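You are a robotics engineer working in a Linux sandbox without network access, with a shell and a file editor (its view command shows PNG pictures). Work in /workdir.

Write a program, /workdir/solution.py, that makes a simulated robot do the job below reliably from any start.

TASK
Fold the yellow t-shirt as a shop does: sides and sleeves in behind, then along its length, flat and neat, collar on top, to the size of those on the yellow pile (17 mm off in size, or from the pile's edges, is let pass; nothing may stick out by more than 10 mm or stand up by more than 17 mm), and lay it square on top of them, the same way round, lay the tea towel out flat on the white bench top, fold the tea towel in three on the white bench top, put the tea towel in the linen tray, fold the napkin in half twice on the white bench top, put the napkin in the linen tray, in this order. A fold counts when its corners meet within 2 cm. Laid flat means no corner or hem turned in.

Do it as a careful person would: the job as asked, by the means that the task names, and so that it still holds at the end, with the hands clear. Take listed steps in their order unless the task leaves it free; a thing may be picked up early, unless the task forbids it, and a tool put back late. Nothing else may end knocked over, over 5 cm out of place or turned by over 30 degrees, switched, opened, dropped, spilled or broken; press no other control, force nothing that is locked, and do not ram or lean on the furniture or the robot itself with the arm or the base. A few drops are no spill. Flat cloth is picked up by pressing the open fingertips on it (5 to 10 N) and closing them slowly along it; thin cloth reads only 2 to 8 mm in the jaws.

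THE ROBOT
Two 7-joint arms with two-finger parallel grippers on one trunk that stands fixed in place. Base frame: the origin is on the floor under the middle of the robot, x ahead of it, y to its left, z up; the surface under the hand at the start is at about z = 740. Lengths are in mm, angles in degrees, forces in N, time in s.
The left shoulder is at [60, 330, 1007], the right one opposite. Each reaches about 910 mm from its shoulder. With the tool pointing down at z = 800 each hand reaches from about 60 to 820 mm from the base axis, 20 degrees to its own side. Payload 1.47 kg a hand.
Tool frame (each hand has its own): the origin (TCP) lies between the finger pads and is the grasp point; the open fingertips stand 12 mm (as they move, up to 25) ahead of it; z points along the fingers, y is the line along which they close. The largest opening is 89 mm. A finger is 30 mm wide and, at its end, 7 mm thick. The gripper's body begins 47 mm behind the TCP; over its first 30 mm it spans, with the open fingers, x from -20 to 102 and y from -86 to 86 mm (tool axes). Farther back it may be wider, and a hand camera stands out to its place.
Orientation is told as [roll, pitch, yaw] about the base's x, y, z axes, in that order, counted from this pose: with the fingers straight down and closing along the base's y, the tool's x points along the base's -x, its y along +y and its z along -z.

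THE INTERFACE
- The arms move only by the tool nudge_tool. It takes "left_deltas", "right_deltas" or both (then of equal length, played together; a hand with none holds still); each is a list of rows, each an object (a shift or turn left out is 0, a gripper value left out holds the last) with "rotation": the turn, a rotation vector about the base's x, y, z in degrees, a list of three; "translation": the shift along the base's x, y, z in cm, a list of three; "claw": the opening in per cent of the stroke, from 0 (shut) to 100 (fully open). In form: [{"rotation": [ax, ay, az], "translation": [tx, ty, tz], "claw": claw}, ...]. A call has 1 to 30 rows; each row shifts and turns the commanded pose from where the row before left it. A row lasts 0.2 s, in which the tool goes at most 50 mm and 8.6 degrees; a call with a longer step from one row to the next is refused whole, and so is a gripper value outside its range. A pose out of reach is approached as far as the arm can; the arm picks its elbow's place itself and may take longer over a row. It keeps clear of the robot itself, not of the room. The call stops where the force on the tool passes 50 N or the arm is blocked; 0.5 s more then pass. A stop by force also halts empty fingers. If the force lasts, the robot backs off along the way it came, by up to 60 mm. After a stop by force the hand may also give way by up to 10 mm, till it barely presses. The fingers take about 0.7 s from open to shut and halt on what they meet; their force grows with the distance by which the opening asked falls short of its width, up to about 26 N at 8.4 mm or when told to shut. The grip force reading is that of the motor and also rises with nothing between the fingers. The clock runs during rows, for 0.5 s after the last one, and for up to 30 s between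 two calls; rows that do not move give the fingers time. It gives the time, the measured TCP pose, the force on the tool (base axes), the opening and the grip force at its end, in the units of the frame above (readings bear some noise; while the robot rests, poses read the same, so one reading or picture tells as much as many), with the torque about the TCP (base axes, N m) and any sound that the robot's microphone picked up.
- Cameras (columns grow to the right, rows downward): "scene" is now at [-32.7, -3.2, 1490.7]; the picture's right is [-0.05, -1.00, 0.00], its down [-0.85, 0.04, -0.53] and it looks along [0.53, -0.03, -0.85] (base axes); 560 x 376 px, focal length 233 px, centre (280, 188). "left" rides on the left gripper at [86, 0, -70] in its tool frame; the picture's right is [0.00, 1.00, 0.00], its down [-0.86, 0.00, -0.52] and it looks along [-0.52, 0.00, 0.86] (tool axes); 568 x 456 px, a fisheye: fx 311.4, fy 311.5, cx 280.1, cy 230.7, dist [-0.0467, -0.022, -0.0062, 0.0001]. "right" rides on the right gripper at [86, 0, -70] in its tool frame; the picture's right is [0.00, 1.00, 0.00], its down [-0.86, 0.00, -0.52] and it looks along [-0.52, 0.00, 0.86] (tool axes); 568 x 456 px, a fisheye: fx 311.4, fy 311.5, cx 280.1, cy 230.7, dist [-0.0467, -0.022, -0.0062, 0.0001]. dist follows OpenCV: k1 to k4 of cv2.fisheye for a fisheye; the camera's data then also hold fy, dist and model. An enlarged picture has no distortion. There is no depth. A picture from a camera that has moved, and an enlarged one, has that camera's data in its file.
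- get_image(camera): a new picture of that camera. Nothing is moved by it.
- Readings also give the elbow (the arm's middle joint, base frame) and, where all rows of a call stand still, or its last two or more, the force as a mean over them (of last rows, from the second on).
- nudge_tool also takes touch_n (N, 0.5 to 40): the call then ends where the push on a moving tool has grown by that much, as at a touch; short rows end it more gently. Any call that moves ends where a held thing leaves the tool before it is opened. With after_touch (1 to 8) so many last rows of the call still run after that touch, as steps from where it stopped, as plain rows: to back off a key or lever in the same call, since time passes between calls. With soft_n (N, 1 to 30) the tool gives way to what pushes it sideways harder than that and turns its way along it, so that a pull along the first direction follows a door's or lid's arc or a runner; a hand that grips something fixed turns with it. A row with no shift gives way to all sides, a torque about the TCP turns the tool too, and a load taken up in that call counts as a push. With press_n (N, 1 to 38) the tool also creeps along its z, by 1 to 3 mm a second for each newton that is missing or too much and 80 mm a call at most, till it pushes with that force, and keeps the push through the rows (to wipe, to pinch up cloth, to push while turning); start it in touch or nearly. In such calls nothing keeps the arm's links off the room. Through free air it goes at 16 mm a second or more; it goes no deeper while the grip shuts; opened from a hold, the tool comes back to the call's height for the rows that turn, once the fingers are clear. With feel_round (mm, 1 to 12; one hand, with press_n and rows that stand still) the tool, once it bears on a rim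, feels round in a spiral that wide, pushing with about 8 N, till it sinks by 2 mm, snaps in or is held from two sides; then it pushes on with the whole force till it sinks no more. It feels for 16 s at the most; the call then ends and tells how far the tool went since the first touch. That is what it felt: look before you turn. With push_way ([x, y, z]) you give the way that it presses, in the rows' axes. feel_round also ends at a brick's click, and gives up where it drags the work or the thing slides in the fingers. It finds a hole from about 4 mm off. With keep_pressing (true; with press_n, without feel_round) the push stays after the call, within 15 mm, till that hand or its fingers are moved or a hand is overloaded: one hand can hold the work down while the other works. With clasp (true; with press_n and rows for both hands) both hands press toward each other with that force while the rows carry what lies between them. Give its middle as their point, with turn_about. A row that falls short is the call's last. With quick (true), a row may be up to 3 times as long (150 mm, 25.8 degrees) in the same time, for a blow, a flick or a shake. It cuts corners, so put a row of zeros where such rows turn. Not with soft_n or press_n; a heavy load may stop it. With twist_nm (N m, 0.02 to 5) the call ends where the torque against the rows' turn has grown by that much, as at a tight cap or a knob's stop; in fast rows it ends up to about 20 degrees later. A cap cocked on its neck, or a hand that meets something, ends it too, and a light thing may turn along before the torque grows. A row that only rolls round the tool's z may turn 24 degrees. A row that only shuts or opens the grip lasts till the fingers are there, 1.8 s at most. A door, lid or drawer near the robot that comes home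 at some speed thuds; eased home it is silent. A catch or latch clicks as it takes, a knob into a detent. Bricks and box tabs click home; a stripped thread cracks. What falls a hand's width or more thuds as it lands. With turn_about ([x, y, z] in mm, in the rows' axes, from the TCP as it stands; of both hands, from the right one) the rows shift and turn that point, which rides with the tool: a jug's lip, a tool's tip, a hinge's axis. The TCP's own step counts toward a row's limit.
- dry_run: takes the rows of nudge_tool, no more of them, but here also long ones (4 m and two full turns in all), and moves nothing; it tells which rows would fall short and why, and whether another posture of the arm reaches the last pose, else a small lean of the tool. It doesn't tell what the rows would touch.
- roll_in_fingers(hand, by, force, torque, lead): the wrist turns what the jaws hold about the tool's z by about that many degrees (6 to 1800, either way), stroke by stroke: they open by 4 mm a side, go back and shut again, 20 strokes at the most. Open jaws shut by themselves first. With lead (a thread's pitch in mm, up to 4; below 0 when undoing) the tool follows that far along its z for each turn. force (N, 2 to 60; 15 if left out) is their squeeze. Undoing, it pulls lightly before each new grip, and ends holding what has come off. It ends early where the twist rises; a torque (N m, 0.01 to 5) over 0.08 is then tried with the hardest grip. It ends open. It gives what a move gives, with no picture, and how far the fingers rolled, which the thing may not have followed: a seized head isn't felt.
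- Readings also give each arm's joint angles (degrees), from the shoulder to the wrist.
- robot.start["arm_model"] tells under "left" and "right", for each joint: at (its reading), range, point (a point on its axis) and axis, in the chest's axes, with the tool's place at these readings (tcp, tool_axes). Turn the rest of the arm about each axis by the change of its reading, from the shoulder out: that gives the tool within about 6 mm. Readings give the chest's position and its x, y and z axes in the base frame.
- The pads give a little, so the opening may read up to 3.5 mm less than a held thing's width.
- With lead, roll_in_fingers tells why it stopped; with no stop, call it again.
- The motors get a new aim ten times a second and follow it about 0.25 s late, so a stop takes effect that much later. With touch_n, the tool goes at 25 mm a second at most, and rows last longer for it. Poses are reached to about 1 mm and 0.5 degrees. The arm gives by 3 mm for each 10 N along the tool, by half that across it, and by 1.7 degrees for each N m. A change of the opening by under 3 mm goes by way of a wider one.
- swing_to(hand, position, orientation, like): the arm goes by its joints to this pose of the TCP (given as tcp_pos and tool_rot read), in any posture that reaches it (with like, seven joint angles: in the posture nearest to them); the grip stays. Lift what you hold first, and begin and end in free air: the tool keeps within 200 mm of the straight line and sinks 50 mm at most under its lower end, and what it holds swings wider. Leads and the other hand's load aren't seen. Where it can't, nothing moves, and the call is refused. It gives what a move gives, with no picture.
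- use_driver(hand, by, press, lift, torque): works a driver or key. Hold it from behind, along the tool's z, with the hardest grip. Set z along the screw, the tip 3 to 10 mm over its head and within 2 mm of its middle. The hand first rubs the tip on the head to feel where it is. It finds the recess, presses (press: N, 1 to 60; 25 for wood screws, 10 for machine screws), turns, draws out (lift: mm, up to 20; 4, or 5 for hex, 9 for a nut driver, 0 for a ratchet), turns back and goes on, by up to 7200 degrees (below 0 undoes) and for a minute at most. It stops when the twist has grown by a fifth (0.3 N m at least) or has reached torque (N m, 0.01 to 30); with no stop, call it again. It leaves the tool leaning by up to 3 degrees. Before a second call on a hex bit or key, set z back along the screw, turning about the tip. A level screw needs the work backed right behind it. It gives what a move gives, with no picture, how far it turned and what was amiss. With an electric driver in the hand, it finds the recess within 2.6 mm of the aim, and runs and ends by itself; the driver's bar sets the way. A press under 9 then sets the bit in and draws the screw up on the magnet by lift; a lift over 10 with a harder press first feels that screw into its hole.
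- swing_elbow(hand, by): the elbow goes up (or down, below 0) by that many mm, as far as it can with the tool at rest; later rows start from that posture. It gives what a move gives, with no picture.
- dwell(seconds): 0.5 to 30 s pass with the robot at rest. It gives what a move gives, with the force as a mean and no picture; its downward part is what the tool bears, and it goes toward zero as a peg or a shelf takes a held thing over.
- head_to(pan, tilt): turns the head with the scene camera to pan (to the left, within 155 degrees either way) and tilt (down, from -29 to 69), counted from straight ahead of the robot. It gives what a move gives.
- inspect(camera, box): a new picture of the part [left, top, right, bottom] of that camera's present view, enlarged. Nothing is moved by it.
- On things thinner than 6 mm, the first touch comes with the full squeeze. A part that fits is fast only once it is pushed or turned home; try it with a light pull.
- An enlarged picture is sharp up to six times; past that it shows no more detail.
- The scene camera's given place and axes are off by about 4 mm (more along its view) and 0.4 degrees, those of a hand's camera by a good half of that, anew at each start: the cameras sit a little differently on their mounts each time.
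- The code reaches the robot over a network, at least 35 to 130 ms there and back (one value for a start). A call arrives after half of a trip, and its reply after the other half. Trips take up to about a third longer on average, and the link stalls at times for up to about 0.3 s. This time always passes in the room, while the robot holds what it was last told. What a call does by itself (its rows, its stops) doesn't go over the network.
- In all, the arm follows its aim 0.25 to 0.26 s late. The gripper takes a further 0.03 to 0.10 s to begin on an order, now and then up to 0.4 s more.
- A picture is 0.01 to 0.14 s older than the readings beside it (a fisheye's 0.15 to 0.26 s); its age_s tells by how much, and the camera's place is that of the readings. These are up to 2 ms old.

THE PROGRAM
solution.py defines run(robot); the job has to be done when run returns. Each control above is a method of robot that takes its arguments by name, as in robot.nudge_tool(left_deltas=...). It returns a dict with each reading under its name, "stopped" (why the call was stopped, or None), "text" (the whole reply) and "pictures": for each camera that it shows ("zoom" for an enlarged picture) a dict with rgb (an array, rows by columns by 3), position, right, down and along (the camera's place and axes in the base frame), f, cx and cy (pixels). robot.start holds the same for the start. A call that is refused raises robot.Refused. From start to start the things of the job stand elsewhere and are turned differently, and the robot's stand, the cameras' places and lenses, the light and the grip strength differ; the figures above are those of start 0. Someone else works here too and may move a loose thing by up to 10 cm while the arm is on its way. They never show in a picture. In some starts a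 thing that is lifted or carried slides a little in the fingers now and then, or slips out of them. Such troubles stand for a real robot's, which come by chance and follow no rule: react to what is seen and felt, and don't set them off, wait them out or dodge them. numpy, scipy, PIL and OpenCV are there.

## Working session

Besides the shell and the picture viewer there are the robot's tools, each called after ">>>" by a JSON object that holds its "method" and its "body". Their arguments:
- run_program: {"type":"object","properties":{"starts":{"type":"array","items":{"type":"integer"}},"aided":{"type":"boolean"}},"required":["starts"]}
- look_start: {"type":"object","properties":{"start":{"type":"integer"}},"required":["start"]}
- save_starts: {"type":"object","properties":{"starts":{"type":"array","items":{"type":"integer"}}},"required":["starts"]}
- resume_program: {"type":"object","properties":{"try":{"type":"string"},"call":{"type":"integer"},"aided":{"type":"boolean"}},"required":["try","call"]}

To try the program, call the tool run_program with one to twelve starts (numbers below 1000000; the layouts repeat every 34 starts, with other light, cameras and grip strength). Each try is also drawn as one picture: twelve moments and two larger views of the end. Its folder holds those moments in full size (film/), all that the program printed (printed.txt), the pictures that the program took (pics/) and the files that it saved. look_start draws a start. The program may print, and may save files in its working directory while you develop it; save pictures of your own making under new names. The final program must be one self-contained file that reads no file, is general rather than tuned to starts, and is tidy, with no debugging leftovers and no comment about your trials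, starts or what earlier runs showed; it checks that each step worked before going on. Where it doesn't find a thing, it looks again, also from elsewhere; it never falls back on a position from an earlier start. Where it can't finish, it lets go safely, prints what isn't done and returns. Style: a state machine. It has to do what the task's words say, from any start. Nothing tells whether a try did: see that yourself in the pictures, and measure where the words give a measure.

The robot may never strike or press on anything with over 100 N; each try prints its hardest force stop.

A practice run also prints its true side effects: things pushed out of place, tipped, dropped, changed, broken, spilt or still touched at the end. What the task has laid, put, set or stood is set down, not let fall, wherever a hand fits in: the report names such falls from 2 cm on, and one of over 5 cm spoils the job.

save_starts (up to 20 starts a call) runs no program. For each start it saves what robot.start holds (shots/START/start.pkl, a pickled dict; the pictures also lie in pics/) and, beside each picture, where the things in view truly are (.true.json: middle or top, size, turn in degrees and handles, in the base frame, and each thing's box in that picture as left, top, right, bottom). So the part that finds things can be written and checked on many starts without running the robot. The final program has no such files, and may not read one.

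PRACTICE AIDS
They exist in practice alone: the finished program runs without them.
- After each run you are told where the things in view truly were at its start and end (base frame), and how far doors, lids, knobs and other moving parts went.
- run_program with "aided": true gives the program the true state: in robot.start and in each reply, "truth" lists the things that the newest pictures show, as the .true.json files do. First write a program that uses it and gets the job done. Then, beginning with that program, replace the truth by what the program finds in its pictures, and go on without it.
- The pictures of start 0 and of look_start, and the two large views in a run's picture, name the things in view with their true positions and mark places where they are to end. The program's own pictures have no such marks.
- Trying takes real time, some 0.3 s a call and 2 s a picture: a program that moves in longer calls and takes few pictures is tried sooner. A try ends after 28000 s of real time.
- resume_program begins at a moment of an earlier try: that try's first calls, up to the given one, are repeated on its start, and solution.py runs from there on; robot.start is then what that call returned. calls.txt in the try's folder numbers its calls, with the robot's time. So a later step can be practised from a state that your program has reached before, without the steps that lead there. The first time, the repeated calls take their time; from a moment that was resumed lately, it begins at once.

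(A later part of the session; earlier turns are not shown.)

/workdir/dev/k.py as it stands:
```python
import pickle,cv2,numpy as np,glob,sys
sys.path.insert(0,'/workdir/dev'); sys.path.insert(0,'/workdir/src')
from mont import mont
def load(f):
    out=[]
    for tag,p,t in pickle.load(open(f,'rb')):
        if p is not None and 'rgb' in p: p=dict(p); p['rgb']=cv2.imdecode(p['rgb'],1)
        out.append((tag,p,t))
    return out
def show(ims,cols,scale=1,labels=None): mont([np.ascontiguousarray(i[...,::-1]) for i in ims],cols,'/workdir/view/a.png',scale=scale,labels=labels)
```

```bash
cd /workdir; cat src/b_vision.py; cat dev/hook.py dev/j.py; cat dev/post.sh; cat dev/mk.sh
```

```text
# ---------------------------------------------------------------- pictures

# Hue range (degrees) and least saturation in the plane of log(red/green) and log(green/blue).
COLOURS = {
    "yellow": (62, 100, 0.25),
    "wood": (33, 62, 0.2),
    "pink": (-50, 15, 0.11),
    "blue": (-165, -105, 0.15),
    "red": (-5, 35, 0.5),
    "purple": (-110, -45, 0.25),
}


class Picture:
    """A camera picture that knows where its pixels lie in the room."""

    def __init__(self, data, error=np.zeros(6)):
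        self.data = data
        self.rgb = np.asarray(data["rgb"])
        self.position = np.asarray(data["position"], float) + error[:3]
        self.axes = Rotation.from_rotvec(error[3:], degrees=True).as_matrix() @ np.column_stack(
            [data["right"], data["down"], data["along"]])
        self.focal = np.array([data["f"], data.get("fy", data["f"])])
        self.centre = np.array([data["cx"], data["cy"]]) - 0.5
        self.angles = np.linspace(0, 1.15, 200)
        self.radii = np.tan(self.angles)
        if data.get("model") == "fisheye":
            self.radii = self.angles * np.polyval([*data["dist"][::-1], 1], self.angles ** 2)

    def pixels(self, xy, height=0.0):
        xy = np.asarray(xy, float)
        sight = (np.concatenate([xy, np.full_like(xy[..., :1], BENCH_Z + height)], -1) - self.position) @ self.axes
        aside = np.linalg.norm(sight[..., :2], axis=-1, keepdims=True) + 1e-9
        radius = np.interp(np.arctan2(aside, sight[..., 2:]), self.angles, self.radii)
        return self.centre + self.focal * sight[..., :2] / aside * radius

    def places(self, pixels, height=0.0):
        """Where the rays through pixels meet the level plane at that height."""
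        flat = (np.asarray(pixels, float) - self.centre) / self.focal
        radius = np.linalg.norm(flat, axis=-1, keepdims=True) + 1e-9
        angle = np.interp(radius, self.radii, self.angles)
        rays = np.concatenate([flat / radius * np.sin(angle), np.cos(angle)], -1) @ self.axes.T
        return self.position[:2] + rays[..., :2] * (BENCH_Z + height - self.position[2]) / np.minimum(rays[..., 2:], -0.05)

    def patch(self, box):
        """The pixels that show a box on the bench."""
        return cv2.fillPoly(np.zeros(self.rgb.shape[:2], np.uint8), [self.pixels(box.rim()).round().astype(np.int32)], 1)

    def hide(self, box):
        self.rgb = self.rgb * (1 - self.patch(box)[..., None])

    def mask(self, colour):
        """The pixels of that colour, judged against the palest part of the picture."""
        smooth = cv2.GaussianBlur(self.rgb.astype(np.float32), (0, 0), 0.8)
        level, paleness = np.log(smooth + 8), smooth.min(2)
        tint = level[..., :2] - level[..., 1:]
        tint -= np.median(tint[paleness >= np.percentile(paleness, 85)], axis=0)
        low, high, saturation = COLOURS[colour]
        hue = np.degrees(np.arctan2(tint[..., 1], tint[..., 0]))
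        found = (hue > low) & (hue < high) & (np.linalg.norm(tint, axis=2) > saturation) & (self.rgb.max(2) > 30)
        found = cv2.medianBlur(found.astype(np.uint8), 3)
        return cv2.morphologyEx(found, cv2.MORPH_CLOSE, np.ones((5, 5), np.uint8)) if self.focal[0] > 400 else found

    def front_edge(self, ys, far, near):
        """The x at which the pale bench top ends above the darker floor, searched along these ys."""
        xs = np.arange(far, near, -1.0)
        pixels = self.pixels(np.stack(np.meshgrid(xs, ys), -1)).astype(np.float32)
        red = np.median(cv2.remap(self.rgb[..., 0], pixels[..., 0], pixels[..., 1], cv2.INTER_LINEAR), axis=0)
        return float(xs[9 + np.argmax(np.convolve(red, np.repeat([-1, 1], 10), "valid"))])

    def outlines(self, colour, height=0.0, least=5000.0):
        """The outlines of that colour over the bench, the largest first."""
        contours, _ = cv2.findContours(self.mask(colour), cv2.RETR_EXTERNAL, cv2.CHAIN_APPROX_NONE)
        shapes = [Outline(self.places(contour[:, 0], height)) for contour in contours if len(contour) > 20]
        shapes = [shape for shape in shapes if shape.area > least and 150 < shape.middle[0] < 1100 and abs(shape.middle[1]) < 850]
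        return sorted(shapes, key=lambda shape: -shape.area)


class Outline:
    """A closed outline on a level plane."""

    def __init__(self, points):
        self.points = np.asarray(points, np.float32)
        moments = cv2.moments(self.points)
        self.area = moments["m00"]
        self.middle = np.array([moments["m10"], moments["m01"]]) / max(self.area, 1e-6)

    def outside(self, points):
        """How far the points lie outside it."""
        return -np.array([cv2.pointPolygonTest(self.points, (float(x), float(y)), True) for x, y in points])

    def extreme(self, direction):
        """Its farthest point that way."""
        return self.points[np.argmax(self.points @ unit(direction))].astype(float)

    def box(self, near=0.0):
        """The least rectangle round it, described along its axis that is nearest to a direction."""
        direction = nearest(cv2.minAreaRect(self.points)[2], near, 90)
        return self.extent(direction)

    def extent(self, direction):
        axes = np.column_stack([unit(direction), unit(direction + 90)])
        local = self.points @ axes
        return Box(axes @ (local.min(0) + local.max(0)) / 2, direction, *np.ptp(local, axis=0))

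    def edge(self, box, margin=20.0):
        """The box turned and shifted so that its near end lies along the outline's straight edge there."""
        for _ in range(3):
            local = box.local(self.points)
            own = local[(np.abs(local[:, 0] + box.long / 2) < margin) & (np.abs(local[:, 1]) < 0.4 * box.wide)]
            if len(own) < 10:
                break
            dx, dy, x, y = cv2.fitLine(own[:, ::-1].astype(np.float32), cv2.DIST_HUBER, 1.5, 0.01, 0.01).ravel()
            end, direction = box.at(y - x * dy / dx), box.direction - math.degrees(math.atan(dy / dx))
            box = Box(end + unit(direction) * box.long / 2, direction, box.long, box.wide)
        return box

    def span(self, box, start, stop):
        """The mean offsets of its right and left edge from the box's axis, over a stretch along it."""
        local = box.local(self.points)
        local = local[(local[:, 0] > start) & (local[:, 0] < stop)]
        middle = (local[:, 1].min() + local[:, 1].max()) / 2
        return float(np.median(local[local[:, 1] < middle, 1])), float(np.median(local[local[:, 1] > middle, 1]))

    def sides(self, box, margin=25.0):
        """The rectangle of straight lines fitted to the sides that lie near those of a box, else that box."""
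        rough = box
        for _ in range(3):
            local, slopes, weights, offsets = box.local(self.points), [], [], []
            for axis, sign in ((0, -1), (0, 1), (1, -1), (1, 1)):
                half = np.array([box.long, box.wide]) / 2
                own = local[(np.abs(local[:, axis] - sign * half[axis]) < margin) & (np.abs(local[:, 1 - axis]) < 0.8 * half[1 - axis])]
                if len(own) < 10:
                    return rough
                dx, dy, x, y = cv2.fitLine(own[:, [1 - axis, axis]].astype(np.float32), cv2.DIST_HUBER, 1.5, 0.01, 0.01).ravel()
                slopes.append(math.degrees(math.atan(dy / dx)) * (1 if axis else -1))
                weights.append(half[1 - axis] ** 2)
                offsets.append(y - x * dy / dx)
            box = Box(box.at(sum(offsets[:2]) / 2, sum(offsets[2:]) / 2), box.direction + np.average(slopes, weights=weights),
                      offsets[1] - offsets[0], offsets[3] - offsets[2])
        return box if box.near(rough, margin, 12) else rough


class Box:
    """A rectangle: long along its direction, wide across it."""

    def __init__(self, middle, direction, long, wide):
        self.middle, self.direction, self.long, self.wide = np.asarray(middle, float), float(direction), float(long), float(wide)

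    def at(self, along, left=0.0):
        return self.middle + unit(self.direction) * along + unit(self.direction + 90) * left

    def local(self, points):
        return (np.asarray(points) - self.middle) @ np.column_stack([unit(self.direction), unit(self.direction + 90)])

    def corners(self):
        """Near left, near right, far right, far left."""
        return np.array([self.at(along * self.long / 2, left * self.wide / 2) for along, left in ((-1, 1), (-1, -1), (1, -1), (1, 1))])

    def moved(self, middle, direction=None):
        return Box(middle, self.direction if direction is None else direction, self.long, self.wide)

    def grown(self, margin):
        return Box(self.middle, self.direction, self.long + 2 * margin, self.wide + 2 * margin)

    def toward(self, other, share):
        return self.moved(self.middle + (other.middle - self.middle) * share, self.direction + (other.direction - self.direction) * share)

    def near(self, other, distance, angle):
        return length(self.middle - other.middle) < distance and abs(nearest(self.direction - other.direction, 0, 180)) < angle

    def measures(self, long, wide):
        """Tells whether its size lies in these ranges."""
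        return long[0] < self.long < long[1] and wide[0] < self.wide < wide[1]

    def rim(self, step=12.0):
        corners = self.corners()
        return np.concatenate([np.linspace(start, stop, math.ceil(length(stop - start) / step), endpoint=False)
                               for start, stop in zip(corners, np.roll(corners, -1, axis=0))])

    def turned(self, quarters):
        size = (self.wide, self.long) if quarters % 2 else (self.long, self.wide)
        return Box(self.middle, nearest(self.direction + 90 * quarters), *size)


def scene_error(pairs):
    """The scene camera's shift and turn that make its outlines agree with those of the hand cameras.

    Each pair is (scene picture, its outline, the hand cameras' outlines of the same flat thing).
    """
    samples = [(picture, picture.pixels(outline.points[::max(1, len(outline.points) // 80)]), others)
               for picture, outline, others in pairs]
    steps = np.diag([0.5, 0.5, 0.5, 0.03, 0.03, 0.03])

    def misfit(error, limit):
        gaps = [np.mean([other.outside(Picture(picture.data, error).places(pixels)) for other in others], axis=0)
                for picture, pixels, others in samples]
        return np.r_[np.tanh(np.concatenate(gaps) / limit) * limit / 4, error / [4, 4, 6, 0.4, 0.4, 0.4]]

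    def slopes(error, limit):
        here = misfit(error, limit)
        return np.column_stack([(misfit(error + step, limit) - here) / step.sum() for step in steps])

    error = np.zeros(6)
    for limit in (18, 3):
        error = least_squares(misfit, error + 0.01, slopes, x_scale=steps.sum(0) * 3, max_nfev=8, args=(limit,)).x
    return error


class Eyes:
    """Takes pictures and finds things in them."""

    def __init__(self, arms):
        self.arms = arms
        self.error = np.zeros(6)
        self.last = self.front = None

    def take(self, camera="scene"):
        data = self.arms.call("get_image", camera=camera)["pictures"][camera]
        self.last = Picture(data, self.error) if camera == "scene" else Picture(data)
        return self.last

    def enlarge(self, picture, points, height, camera="scene"):
        """A new picture of the part of a view that holds these points."""
        pixels = picture.pixels(points, height)
        size = picture.rgb.shape[1::-1]
        low, high = np.clip(pixels.min(0), 0, np.subtract(size, 20)), np.clip(pixels.max(0), 20, size)
        data = self.arms.call("inspect", camera=camera, box=[int(edge) for edge in (*low, *high)])["pictures"]["zoom"]
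        self.last = Picture(data, self.error) if camera == "scene" else Picture(data)
        return self.last

    def from_above(self, hand, xy, height, distance, heading=None):
        heading = bearing(xy - SHOULDER[hand][:2]) if heading is None else heading
        self.arms.swing(hand, viewpoint(hand, xy, height, heading, distance))
        if self.arms.opening(hand) < 80:
            self.arms.open([hand], STROKE)
        return self.take(hand)

    def scan(self, colour, height=0.0, near=None):
        """The scene camera's outline of the largest thing of that colour, or of the one nearest to a place."""
        scene = self.take()
        rough = choose(scene.outlines(colour, height), near)
        if rough is None:
            return None
        picture = self.enlarge(scene, rough.extent(0).grown(25).corners(), height)
        if self.front is not None:
            picture.hide(Box((self.front - 98, rough.middle[1]), 0, 200, 800))
        return choose(picture.outlines(colour, height), rough.middle)

    def find(self, name, colour, height=0.0, near=None):
        """As scan, but with the hands out of the way, and with their cameras if need be."""
        self.arms.stow()
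        outline = self.scan(colour, height, near)
        if outline is not None:
            return outline
        for hand, xy in (("left", (480, 0)), ("left", (600, 450)), ("right", (550, -400))):
            rough = choose(self.from_above(hand, np.array(xy), height, 450).outlines(colour, height), near)
            if rough is not None:
                rough = choose(self.from_above(hand, rough.middle, height, 450).outlines(colour, height), rough.middle)
            self.arms.stow()
            if rough is not None:
                return rough
        raise Failed(f"the {name} is not in sight")

    def calibrate(self):
        """Corrects the scene camera by what the hand cameras see of the flat shirt and napkin."""
        pairs = []
        for name, colour, hand, headings, distance in (("t-shirt", "yellow", "left", (70, -110), 480),
                                                       ("napkin", "pink", "right", (90, -90), 400)):
            outline = self.find(name, colour)
            picture = self.last
            others = [choose(self.from_above(hand, outline.middle, 0, distance, heading).outlines(colour), outline.middle)
                      for heading in headings]
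            others = [other for other in others if other is not None and length(other.middle - outline.middle) < 40]
            if others and picture.position[2] > 1400:
                pairs.append((picture, outline, others))
        if pairs:
            self.error = scene_error(pairs)

    def guard(self, name, colour, box):
        """A check, for when the hands have arrived, that a thing still lies where it does now."""
        scene = self.take()
        known = cv2.dilate(scene.mask(colour) | scene.patch(box), np.ones((7, 7), np.uint8))
        watched = scene.patch(box.grown(60)) > known

        def check():
            if np.count_nonzero(cv2.erode(self.take().mask(colour) * watched, np.ones((3, 3), np.uint8))) > 200:
                raise Failed(f"the {name} has been moved")
        return check


def choose(outlines, near=None):
    """The first outline, or the one nearest to a place."""
    if near is not None:
        outlines = sorted((outline for outline in outlines if length(outline.middle - near) < 250),
                          key=lambda outline: length(outline.middle - near))
    return outlines[0] if outlines else None


# ---- dev hooks
import time, pickle, builtins, traceback
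np.set_printoptions(precision=1, suppress=True, linewidth=200)
_LOG=open('log.txt','w'); _T0=time.time(); _KEEP=[]; _A=[None]; TAG=['']
def log(*a): builtins.print(*[round(x,1) if isinstance(x,float) else x for x in a],file=_LOG,flush=True)
def stamp(): return f"[{_A[0].readings['clock']:.0f}/{time.time()-_T0:.0f}]"
def truth(name): return [t for t in _A[0].readings.get('truth',[]) if t['name']==name]
def dump(): pickle.dump(_KEEP,open('keep.pkl','wb'))
STARTS= {0: [440, 466, 1000], 1: [425, 183, 1073], 2: [460, 446, 985], 3: [408, 220, 1031], 4: [410, 214, 1024], 5: [503, 418, 1041], 6: [404, 226, 1078], 7: [389, 346, 1063], 8: [387, 254, 1074], 9: [381, 420, 1063], 10: [426, 425, 1087], 11: [410, 215, 1065], 12: [477, 450, 1014], 13: [410, 214, 1041], 14: [391, 248, 1068], 15: [482, 370, 1012], 16: [428, 175, 1076], 17: [476, 407, 1068], 18: [425, 323, 1002], 19: [417, 200, 1075], 20: [431, 261, 1078], 21: [500, 414, 996], 22: [415, 205, 1053], 23: [419, 379, 1087], 24: [442, 371, 987], 25: [419, 197, 1023], 26: [426, 266, 1012], 27: [419, 196, 1075], 28: [452, 454, 1009], 29: [484, 420, 999], 30: [468, 234, 982], 31: [451, 404, 1087], 32: [456, 450, 1048], 33: [443, 230, 979]}
def layout(robot):
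    p=np.array(robot.start['left_tcp_pos'])
    return min(STARTS,key=lambda s:np.linalg.norm(p-STARTS[s]))
_call=Arms.call
def _logged(self,name,**kw):
    _A[0]=self
    r=_call(self,name,**kw)
    st=r.get('stopped')
    if st and 'as much as was asked' not in st: log('  STOP',stamp(),TAG[0],name,st[:130])
    tx=r.get('text') or ''
    if not st and 'short' in tx: log('  SHORT',stamp(),TAG[0],tx[max(0,tx.index('short')-80):][:220].replace('\n',' '))
    if name in('get_image','inspect'):
        p=dict(r['pictures']['zoom' if name=='inspect' else kw['camera']]); p['rgb']=cv2.imencode('.png',np.ascontiguousarray(p['rgb']))[1]
        _KEEP.append((TAG[0]+':'+kw['camera'][0]+('z' if name=='inspect' else ''),p,r.get('truth')))
    if kw.get('press_n')==2.5: log('  pinch',stamp(),*[f"{h[0]}{self.opening(h)}" for h in HANDS if h+'_deltas' in kw])
    return r
Arms.call=_logged
def note(tag,obj): _KEEP.append((tag,None,obj))
def bx(b): return f"({b.middle[0]:.0f},{b.middle[1]:.0f}) {b.direction:.1f}deg {b.long:.0f}x{b.wide:.0f}"
Box.__repr__=bx
def guarded(f,*a):
    try: f(*a)
    except Exception as e: log('EXC',stamp(),repr(e)[:250],[l.strip()[-60:] for l in traceback.format_exc().split('\n') if 'line' in l][-5:-1])
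# ---- dev: the whole job with logs
import base64
def D(c,i,j): return round(length(c[i]-c[j]))
def spread(c): return max(D(c,i,j) for i in range(4) for j in range(4))
def I(x): return np.round(x).astype(int).tolist()
def cor(name):
    t=truth(name)
    if not t: return np.zeros((4,2)),0,None
    t=t[0]; return np.array(t['own_corners'])[:,:2],int(t['top_z']-740),t.get('lies_open')
NCALL=[0]; SNAP=[]; _c2=Arms.call
def _counted(self,name,**kw):
    NCALL[0]+=1; return _c2(self,name,**kw)
Arms.call=_counted
def print(*a): log('  >>',*a); builtins.print(*a)
def true_pile():
    b=sorted(truth('folded yellow t-shirt'),key=lambda t:-t['centre'][2])
    return Box(b[0]['centre'][:2],nearest(b[0]['yaw']+90,0,180),229,189) if b else None
_fs=find_stack; LAST={}
def find_stack(*a): LAST['stack']=_fs(*a); return LAST['stack']
_sf=shirt_frame
def shirt_frame(*a): LAST['frame']=_sf(*a); return LAST['frame']
_g=Eyes.guard
def guard(self,name,colour,box):
    chk=_g(self,name,colour,box)
    def check():
        cn=np.count_nonzero
        def spy(a):
            n=cn(a)
            if n>10: log('   guard',n)
            return n
        np.count_nonzero=spy
        try: chk()
        finally: np.count_nonzero=cn
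    return check
Eyes.guard=guard
def describe(j,s):
    if s=='survey':
        t=[t for _,p,tr in _KEEP if p and tr for t in tr if t['name']=='white bench top']
        return f"body {j.body:.0f} front {j.front:.0f}"+(f" err {j.front-t[0]['top'][0]+378:.0f}" if t else '')
    if s.startswith('tuck'): return LAST.get('frame')
    if s=='fetch_pile': return j.shirt,j.pile_home,j.pile
    if s in('fold_shirt','pat_shirt'):
        t=truth('yellow t-shirt'); P=true_pile() or j.pile; k=LAST.get('stack')
        return (k and f"{k.long:.0f}x{k.wide:.0f}",)+((I(P.local(np.array(t[0]['corners'])[:,:2])),'top',round(t[0]['top_z']-782)) if t else ())
    if s=='return_pile': return I(j.pile.middle-j.pile_home.middle),round(j.pile.direction-j.pile_home.direction)
    if s in('spread_towel','fold_towel','stow_towel'):
        c,top,op=cor('tea towel'); b=j.tray if s=='stow_towel' else j.towel
        if b is None: return top,op
        return (b,op,top) if s=='spread_towel' else (b,I(b.local(c)),'top',top)
    if s=='fetch_tray': return j.tray
    if s=='return_tray': return I(j.tray.middle-j.tray_home.middle),'nap',spread(cor('napkin')[0])
    c,top,op=cor('napkin')
    if s=='fetch_napkin': return j.napkin,I(j.napkin.local(c.mean(0))),[D(c,i,(i+1)%4) for i in range(4)]
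    if s=='halve_napkin': return j.napkin,'gaps',sorted(D(c,a,b) for a in range(4) for b in range(a))[:2],I(j.napkin.local(c)),'top',top
    b=j.tray if s=='stow_napkin' else j.napkin
    return b,'SPREAD',spread(c),I(b.local(c)),'top',top
_adv=Job.advance
def advance(self):
    s=self.state; TAG[0]=s
    SNAP.append((s,NCALL[0],{k:(('B',v.middle.tolist(),v.direction,v.long,v.wide) if isinstance(v,Box) else v) for k,v in vars(self).items() if k not in('arms','eyes','troubles')},self.eyes.error.tolist()))
    SNAP[-1]=pickle.loads(pickle.dumps(SNAP[-1])); pickle.dump(SNAP,open('snap.pkl','wb'))
    n=_adv(self)
    try: d=describe(self,s)
    except Exception as e: d=repr(e)
    log(' ',s.replace('_napkin','_n').replace('_towel','_t'),stamp(),*(d if isinstance(d,tuple) else (d,)))
    if self.given_up and 'towel' in s: self.given_up=False; return 'fetch_tray' if self.tray_home is None and self.towel else 'fetch_napkin'
    if s==STOP_AFTER and n!=s and n!=PLAN[s].again: return None
    return n
Job.advance=advance
_rub=rub
def rub(arms,*a,**k):
    _rub(arms,*a,**k)
    if 'speed' in k:
        arms.stow(); arms.call('get_image',camera='scene'); c=cor('napkin')[0]; j=JOB[0]; log('    slid',I(c-[j.napkin.middle[0],BRINK_Y]))
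_bb=Job.bring_to_brink
def bring_to_brink(self,h):
    try: _bb(self,h)
    finally: c=cor('napkin')[0]; log('   brink',self.napkin,'over %.0f'%(self.front-self.napkin.at(-self.napkin.long/2)[0]),I(self.napkin.local(c)))
Job.bring_to_brink=bring_to_brink
def away(arms):
    arms.call('get_image',camera='scene'); c=truth('yellow t-shirt')[0]['centre']
    pinch(arms,{'right':(np.array([c[0]+20,c[1]]),0,0)},40,thickness=3)
    arms.move([{'right':([c[0],c[1],1100],)},{'right':([760,-560,1080],orient(0,40))},{'right':([840,-660,850],)}],speed=240); arms.open(['right'],60)
    arms.move([{'right':([640,-480,1000],orient(0))}],speed=240)
def away_left(arms):
    arms.call('get_image',camera='scene'); c=truth('yellow t-shirt')[0]['centre']
    pinch(arms,{'left':(np.array([c[0]+20,c[1]]),0,0)},40,thickness=3)
    arms.move([{'left':([c[0],c[1]+100,1080],)},{'left':([520,600,1050],)},{'left':([520,600,900],)}],speed=240); arms.open(['left'],60)
def peek(tag):
    s=TAG[0]; name='napkin' if 'napkin' in s else 'tea towel'
    TAG[0]=s+'_'+tag; _A[0].call('get_image',camera='scene'); TAG[0]=s
    j=JOB[0]; b=j.napkin if name=='napkin' else j.towel
    if s=='stow_towel' and tag=='laid' or s=='stow_napkin': b=j.tray
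    c,top,_=cor(name); log('    ',tag,I(b.local(c)),top,[_A[0].opening(h) for h in HANDS])
_rel=Ridge.release
def release(self,*a,**k):
    if TAG[0] in PEEK: peek('laid')
    _rel(self,*a,**k)
Ridge.release=release
_rp=Ridge.pinch
def rpinch(self,*a,**k):
    r=_rp(self,*a,**k)
    if TAG[0] in PEEK and 'towel' in TAG[0]: peek('pinched')
    return r
Ridge.pinch=rpinch
JOB=[None]; PEEK=('stow_towel',)
MODE='full'; STOP_AFTER=None; RESUME=None
def restore(j,snap):
    s,n,attrs,err=snap; NCALL[0]=n; j.eyes.error=np.array(err)
    for k,v in attrs.items(): setattr(j,k,Box(*v[1:]) if isinstance(v,tuple) and v and v[0]=='B' else v)
def prepare(j):
    if MODE=='full': return
    TAG[0]='survey'
    if MODE=='linen': j.survey()
    else: j.arms.stow(); j.arms.call('head_to',pan=0,tilt=58); j.eyes.take(); j.front=j.eyes.front=truth('white bench top')[0]['top'][0]-379
    j.arms.stow(); j.eyes.take(); j.pile=true_pile() or Box((750,-330),0,229,189); j.state='spread_towel' if MODE=='linen' else 'fetch_napkin'
    if MODE=='linen': away(j.arms); PLAN['spread_towel']=PLAN['spread_towel']._replace(tries=3); PLAN['fold_towel']=PLAN['fold_towel']._replace(tries=2)
    PLAN['halve_napkin']=PLAN['halve_napkin']._replace(tries=1); PLAN['quarter_napkin']=PLAN['quarter_napkin']._replace(tries=1)
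    j.undone-=set(list(PLAN)[:list(PLAN).index(j.state)])
def run(robot):
    j=JOB[0]=Job(robot); _A[0]=j.arms
    if RESUME: restore(j,RESUME)
    else:
        L=layout(robot); V=VARIANTS.get(L,{}); globals().update(V); log('L',L,' '.join(f"{k.lower().replace('opening','op')}={v}" for k,v in V.items()))
        guarded(prepare,j)
    guarded(j.run); dump()
#!/bin/bash
# post.sh N : keep the pickles of run N and print its logs
cd /workdir; date; n=$(printf %03d $1); mkdir -p keep/r$1
for d in $(ls -d runs/${n}_start* | sort -t t -k3 -n); do s=${d##*start}; cp $d/keep.pkl keep/r$1/$s.pkl 2>/dev/null; cat $d/log.txt | sed -e 's/array//g' -e 's/np.float64//g' -e 's/\.0\b//g' -e 's/, /,/g' | awk '/^  pinch/{printf " p(%s %s)",$3,$4; next}{printf "\n%s",$0}' | cut -c1-330; done
#!/bin/bash
cd /workdir; cat "$@" > solution.py; python3 -m py_compile solution.py && echo built
```

```bash
cd /workdir; ls view/r*.txt; for r in 38 39 40 41; do [ -f view/r$r.txt ] && { echo "== $r"; awk '/^L /{printf "\nL%s ",$2} /^  fold_t /{ $2="";$3="";$4=""; printf "%s",$0} /pinched|laid|fetch_tray/{ n=index($0," p("); if(n) printf "%s", substr($0,n)} /^  stow_t /{ $2="";$3="";$4="";$5=""; printf "%s",$0}' view/r$r.txt | sed 's/  */ /g' | cut -c1-260; }; done
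```

```text
view/r40.txt
view/r41.txt
== 40

L0 fold_t 147x296 [[-68,-141],[-69,151],[73,147],[72,-142]] top 13 p(l8.6 r7.2)stow_t [[-70,-145],[-52,150],[95,139],[81,-138]] top 24
L1 fold_t 144x298 [[-69,-141],[-72,151],[36,153],[67,-129]] top 20 p(l4.6 r3.6)stow_t [[-62,-163],[-88,129],[88,129],[99,-153]] top 20
L4 fold_t 147x299 [[-70,-142],[-70,152],[72,142],[67,-139]] top 13 p(l9.5 r12.4)stow_t [[-176,-13],[-55,167],[83,147],[82,-135]] top 54
L6 fold_t 146x295 [[-71,-143],[-73,151],[71,148],[67,-130]] top 17 p(l2.3 r4.3) p(l13.4 )stow_t [[-47,-168],[-140,59],[88,149],[87,-131]] top 53
L7 fold_t 146x296 [[-70,-140],[-67,151],[77,143],[69,-141]] top 13 p(l4.3 r8.7)stow_t [[-53,-153],[-66,139],[81,143],[91,-140]] top 27
L9 fold_t 144x302 [[-72,-144],[-72,147],[36,152],[74,-131]] top 20 p(l6.7 r7.9)stow_t [[-64,-161],[-83,136],[63,150],[77,-134]] top 30
L13 fold_t 147x297 [[-73,-141],[-69,150],[74,144],[69,-142]] top 12 p(l8.3 r3.5)stow_t [[-68,-145],[-51,151],[96,144],[80,-134]] top 24
L18 fold_t 147x296 [[-69,-140],[-67,151],[74,144],[75,-144]] top 11 p(l7.6 r10.7)stow_t [[-48,-156],[-66,137],[89,144],[98,-138]] top 30
L21 fold_t 147x295 [[-69,-142],[-68,150],[72,143],[67,-138]] top 15 p(l6.6 r5.8)stow_t [[-61,-155],[-60,143],[86,145],[86,-133]] top 42
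L24 fold_t 147x296 [[-70,-142],[-68,148],[74,143],[68,-144]] top 13 p(l8.5 r3.3)stow_t [[-67,-145],[-52,151],[99,141],[94,-140]] top 25
L28 fold_t 146x296 [[-70,-142],[-68,147],[71,143],[65,-139]] top 15 p(l8.1 r7.1)stow_t [[-66,-142],[-52,152],[92,148],[100,-136]] top 25
L31 fold_t 146x296 [[-70,-139],[-65,150],[75,139],[72,-144]] top 13 p(l9.3 r11)stow_t [[-65,-150],[-70,142],[98,121],[86,-159]] top 25
== 41

L0 fold_t 144x299 [[-69,-144],[-69,147],[50,151],[72,-138]] top 20 p(l3.8 r3.8)stow_t [[-60,-148],[-68,148],[69,150],[99,-131]] top 33
L2 fold_t 148x299 [[-59,-150],[-71,139],[52,151],[77,-129]] top 22 p(l6.5 r5.2)stow_t [[-39,-157],[-57,134],[82,153],[95,-130]] top 29
L3 fold_t 149x295 [[-63,-145],[-62,146],[67,140],[40,-117]] top 37stow_t [[-41,-156],[-68,137],[76,144],[-148,18]] top 44
L5 
L8 fold_t 145x296 [[-58,-150],[-66,143],[59,146],[60,-135]] top 26 p(l5.9 r5.7)stow_t [[-45,-159],[-72,135],[71,149],[91,-132]] top 31
L10 fold_t 148x304 [[-59,-153],[-66,139],[44,155],[75,-125]] top 24 p(l6.4 r2) p(r2 ) p(r1.9 )stow_t [[-104,-86],[-42,169],[72,158],[92,-118]] top 49
L12 fold_t 146x295 [[-76,-140],[-68,151],[70,142],[65,-137]] top 17 p(l12 r4.3) p(l10 )stow_t [[-67,-121],[-1,166],[100,135],[74,-141]] top 49
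L15 fold_t 149x299 [[-59,-149],[-69,140],[54,153],[81,-128]] top 22 p(l3.1 r2.2) p(r4.4 )stow_t [[-161,71],[-62,146],[76,153],[83,-121]] top 45
L19 fold_t 149x305 [[-59,-152],[-59,140],[42,158],[75,-124]] top 21 p(l4.1 r3)stow_t [[-41,-158],[-55,133],[64,155],[96,-125]] top 27
L22 fold_t 150x299 [[-60,-149],[-67,139],[53,152],[79,-130]] top 21 p(l5.3 r3.3)stow_t [[-39,-161],[-64,126],[74,152],[99,-126]] top 31
L29 fold_t 146x293 [[-49,-143],[-49,148],[66,144],[55,-142]] top 28 p(l6.3 r5.8)stow_t [[-45,-151],[-52,141],[76,143],[57,-133]] top 28
L33 fold_t 149x305 [[-61,-153],[-67,139],[59,155],[83,-132]] top 21 p(l3.1 r1.9) p(r2.2 ) p(r2.3 )stow_t [[-81,-109],[-53,166],[81,154],[92,-126]] top 52
```

```bash
cd /workdir; ls -lt dev/*.py | head -40 | awk '{print $8,$9}' | tr '\n' ' '; grep -n -i "carry\|near" dev/e1[3-8].py dev/s[1-5].py dev/n1.py | cut -c1-220 | head -40; python3 dev/w.py r40 4 0.9 'fold_towel:sz' 0 4 6 13 18 21 24 28 >/dev/null; cat dev/w.py
```

```text
03:37 dev/prof.py 03:37 dev/var.py 03:37 dev/j.py 01:03 dev/e18.py 00:51 dev/t8.py 00:30 dev/t14.py 00:27 dev/t13.py 00:26 dev/t12.py 00:23 dev/tab.py 23:25 dev/z1.py 23:22 dev/t11.py 23:21 dev/t10.py 23:11 dev/t9.py 23:01 dev/e17.py 22:33 dev/e16.py 22:15 dev/e4.py 21:48 dev/e3.py 21:00 dev/e2.py 21:00 dev/nb.py 20:02 dev/t7.py 20:01 dev/n1.py 19:44 dev/e1.py 18:29 dev/mock.py 18:29 dev/names.py 18:27 dev/t6.py 18:26 dev/t5.py 17:53 dev/s5.py 17:51 dev/t4.py 17:17 dev/s4.py 17:17 dev/hook.py 17:17 dev/old_d_shirt_tow.py 17:08 dev/s3.py 17:03 dev/w.py 16:05 dev/t3.py 16:04 dev/s2.py 16:02 dev/t2.py 16:01 dev/t1.py 15:59 dev/k.py 15:56 dev/s1.py 15:19 dev/lib3.py dev/e15.py:53:    if np.linalg.norm(s-[60,330])<290: print('   near',s)
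dev/e16.py:19:    ok=carry_napkin(arms,b,front,Box((front+170,-300),0,210,350),0); log(' carry',ok)
dev/s4.py:1:def state(tag,eyes,near):
dev/s4.py:3:    try: s=shirt_on_pile(eyes,near)
dev/s4.py:6:    P=Box(b[0]['centre'][:2],nearest(b[0]['yaw']+90,0,180),229,189) if b else near
dev/s4.py:12:    local,head,tilt=((-a.long/2-12,0),0,35) if side=='near' else ((0,a.wide/2+22),90,0)
dev/s4.py:13:    d=unit(a.direction) if side=='near' else unit(a.direction-90)
dev/s4.py:38:        push(arms,pile,'near',50); push(arms,Box(pile.at(50),pile.direction,pile.long,pile.wide),'left',100); home=Box(pile.at(50,-100),pile.direction,pile.long,pile.wide)
dev/s5.py:1:def state(tag,eyes,near,look=True):
dev/s5.py:3:    s=find_stack(eyes,near) if look else None
dev/s5.py:5:    P=Box(b[0]['centre'][:2],nearest(b[0]['yaw']+90,0,180),229,189) if b else near
dev/n1.py:24:    TAG[0]='carry'; ok=carry_towel(arms,b,tray)
dev/n1.py:35:    ok=carry_napkin(arms,b,tray)
import sys; sys.path.insert(0,'/workdir/dev')
from k import *
# usage: w.py dir cols scale tags [starts]
d,cols,scale,tags=sys.argv[1],int(sys.argv[2]),float(sys.argv[3]),sys.argv[4].split(',')
import os,re
fs=sorted(glob.glob(f'/workdir/keep/{d}/*.pkl'),key=lambda f:int(os.path.basename(f)[:-4]))
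if len(sys.argv)>5: fs=[f'/workdir/keep/{d}/{s}.pkl' for s in sys.argv[5:]]
ims=[];labs=[]
for f in fs:
    K=load(f)
    for t in tags:
        m=[(tag,p) for tag,p,_ in K if p is not None and re.fullmatch(t,tag)]
        if m:
            im=m[-1][1]['rgb']; h,w=im.shape[:2]; s=min(480/w,400/h); im=cv2.resize(im,None,fx=s,fy=s,interpolation=cv2.INTER_AREA)
            c=np.zeros((400,480,3),np.uint8); c[:im.shape[0],:im.shape[1]]=im[:400,:480]
        else: c=np.zeros((400,480,3),np.uint8)
        ims.append(c); labs.append(os.path.basename(f)[:-4]+' '+(m[-1][0] if m else t))
show(ims,cols,scale,labs)
```

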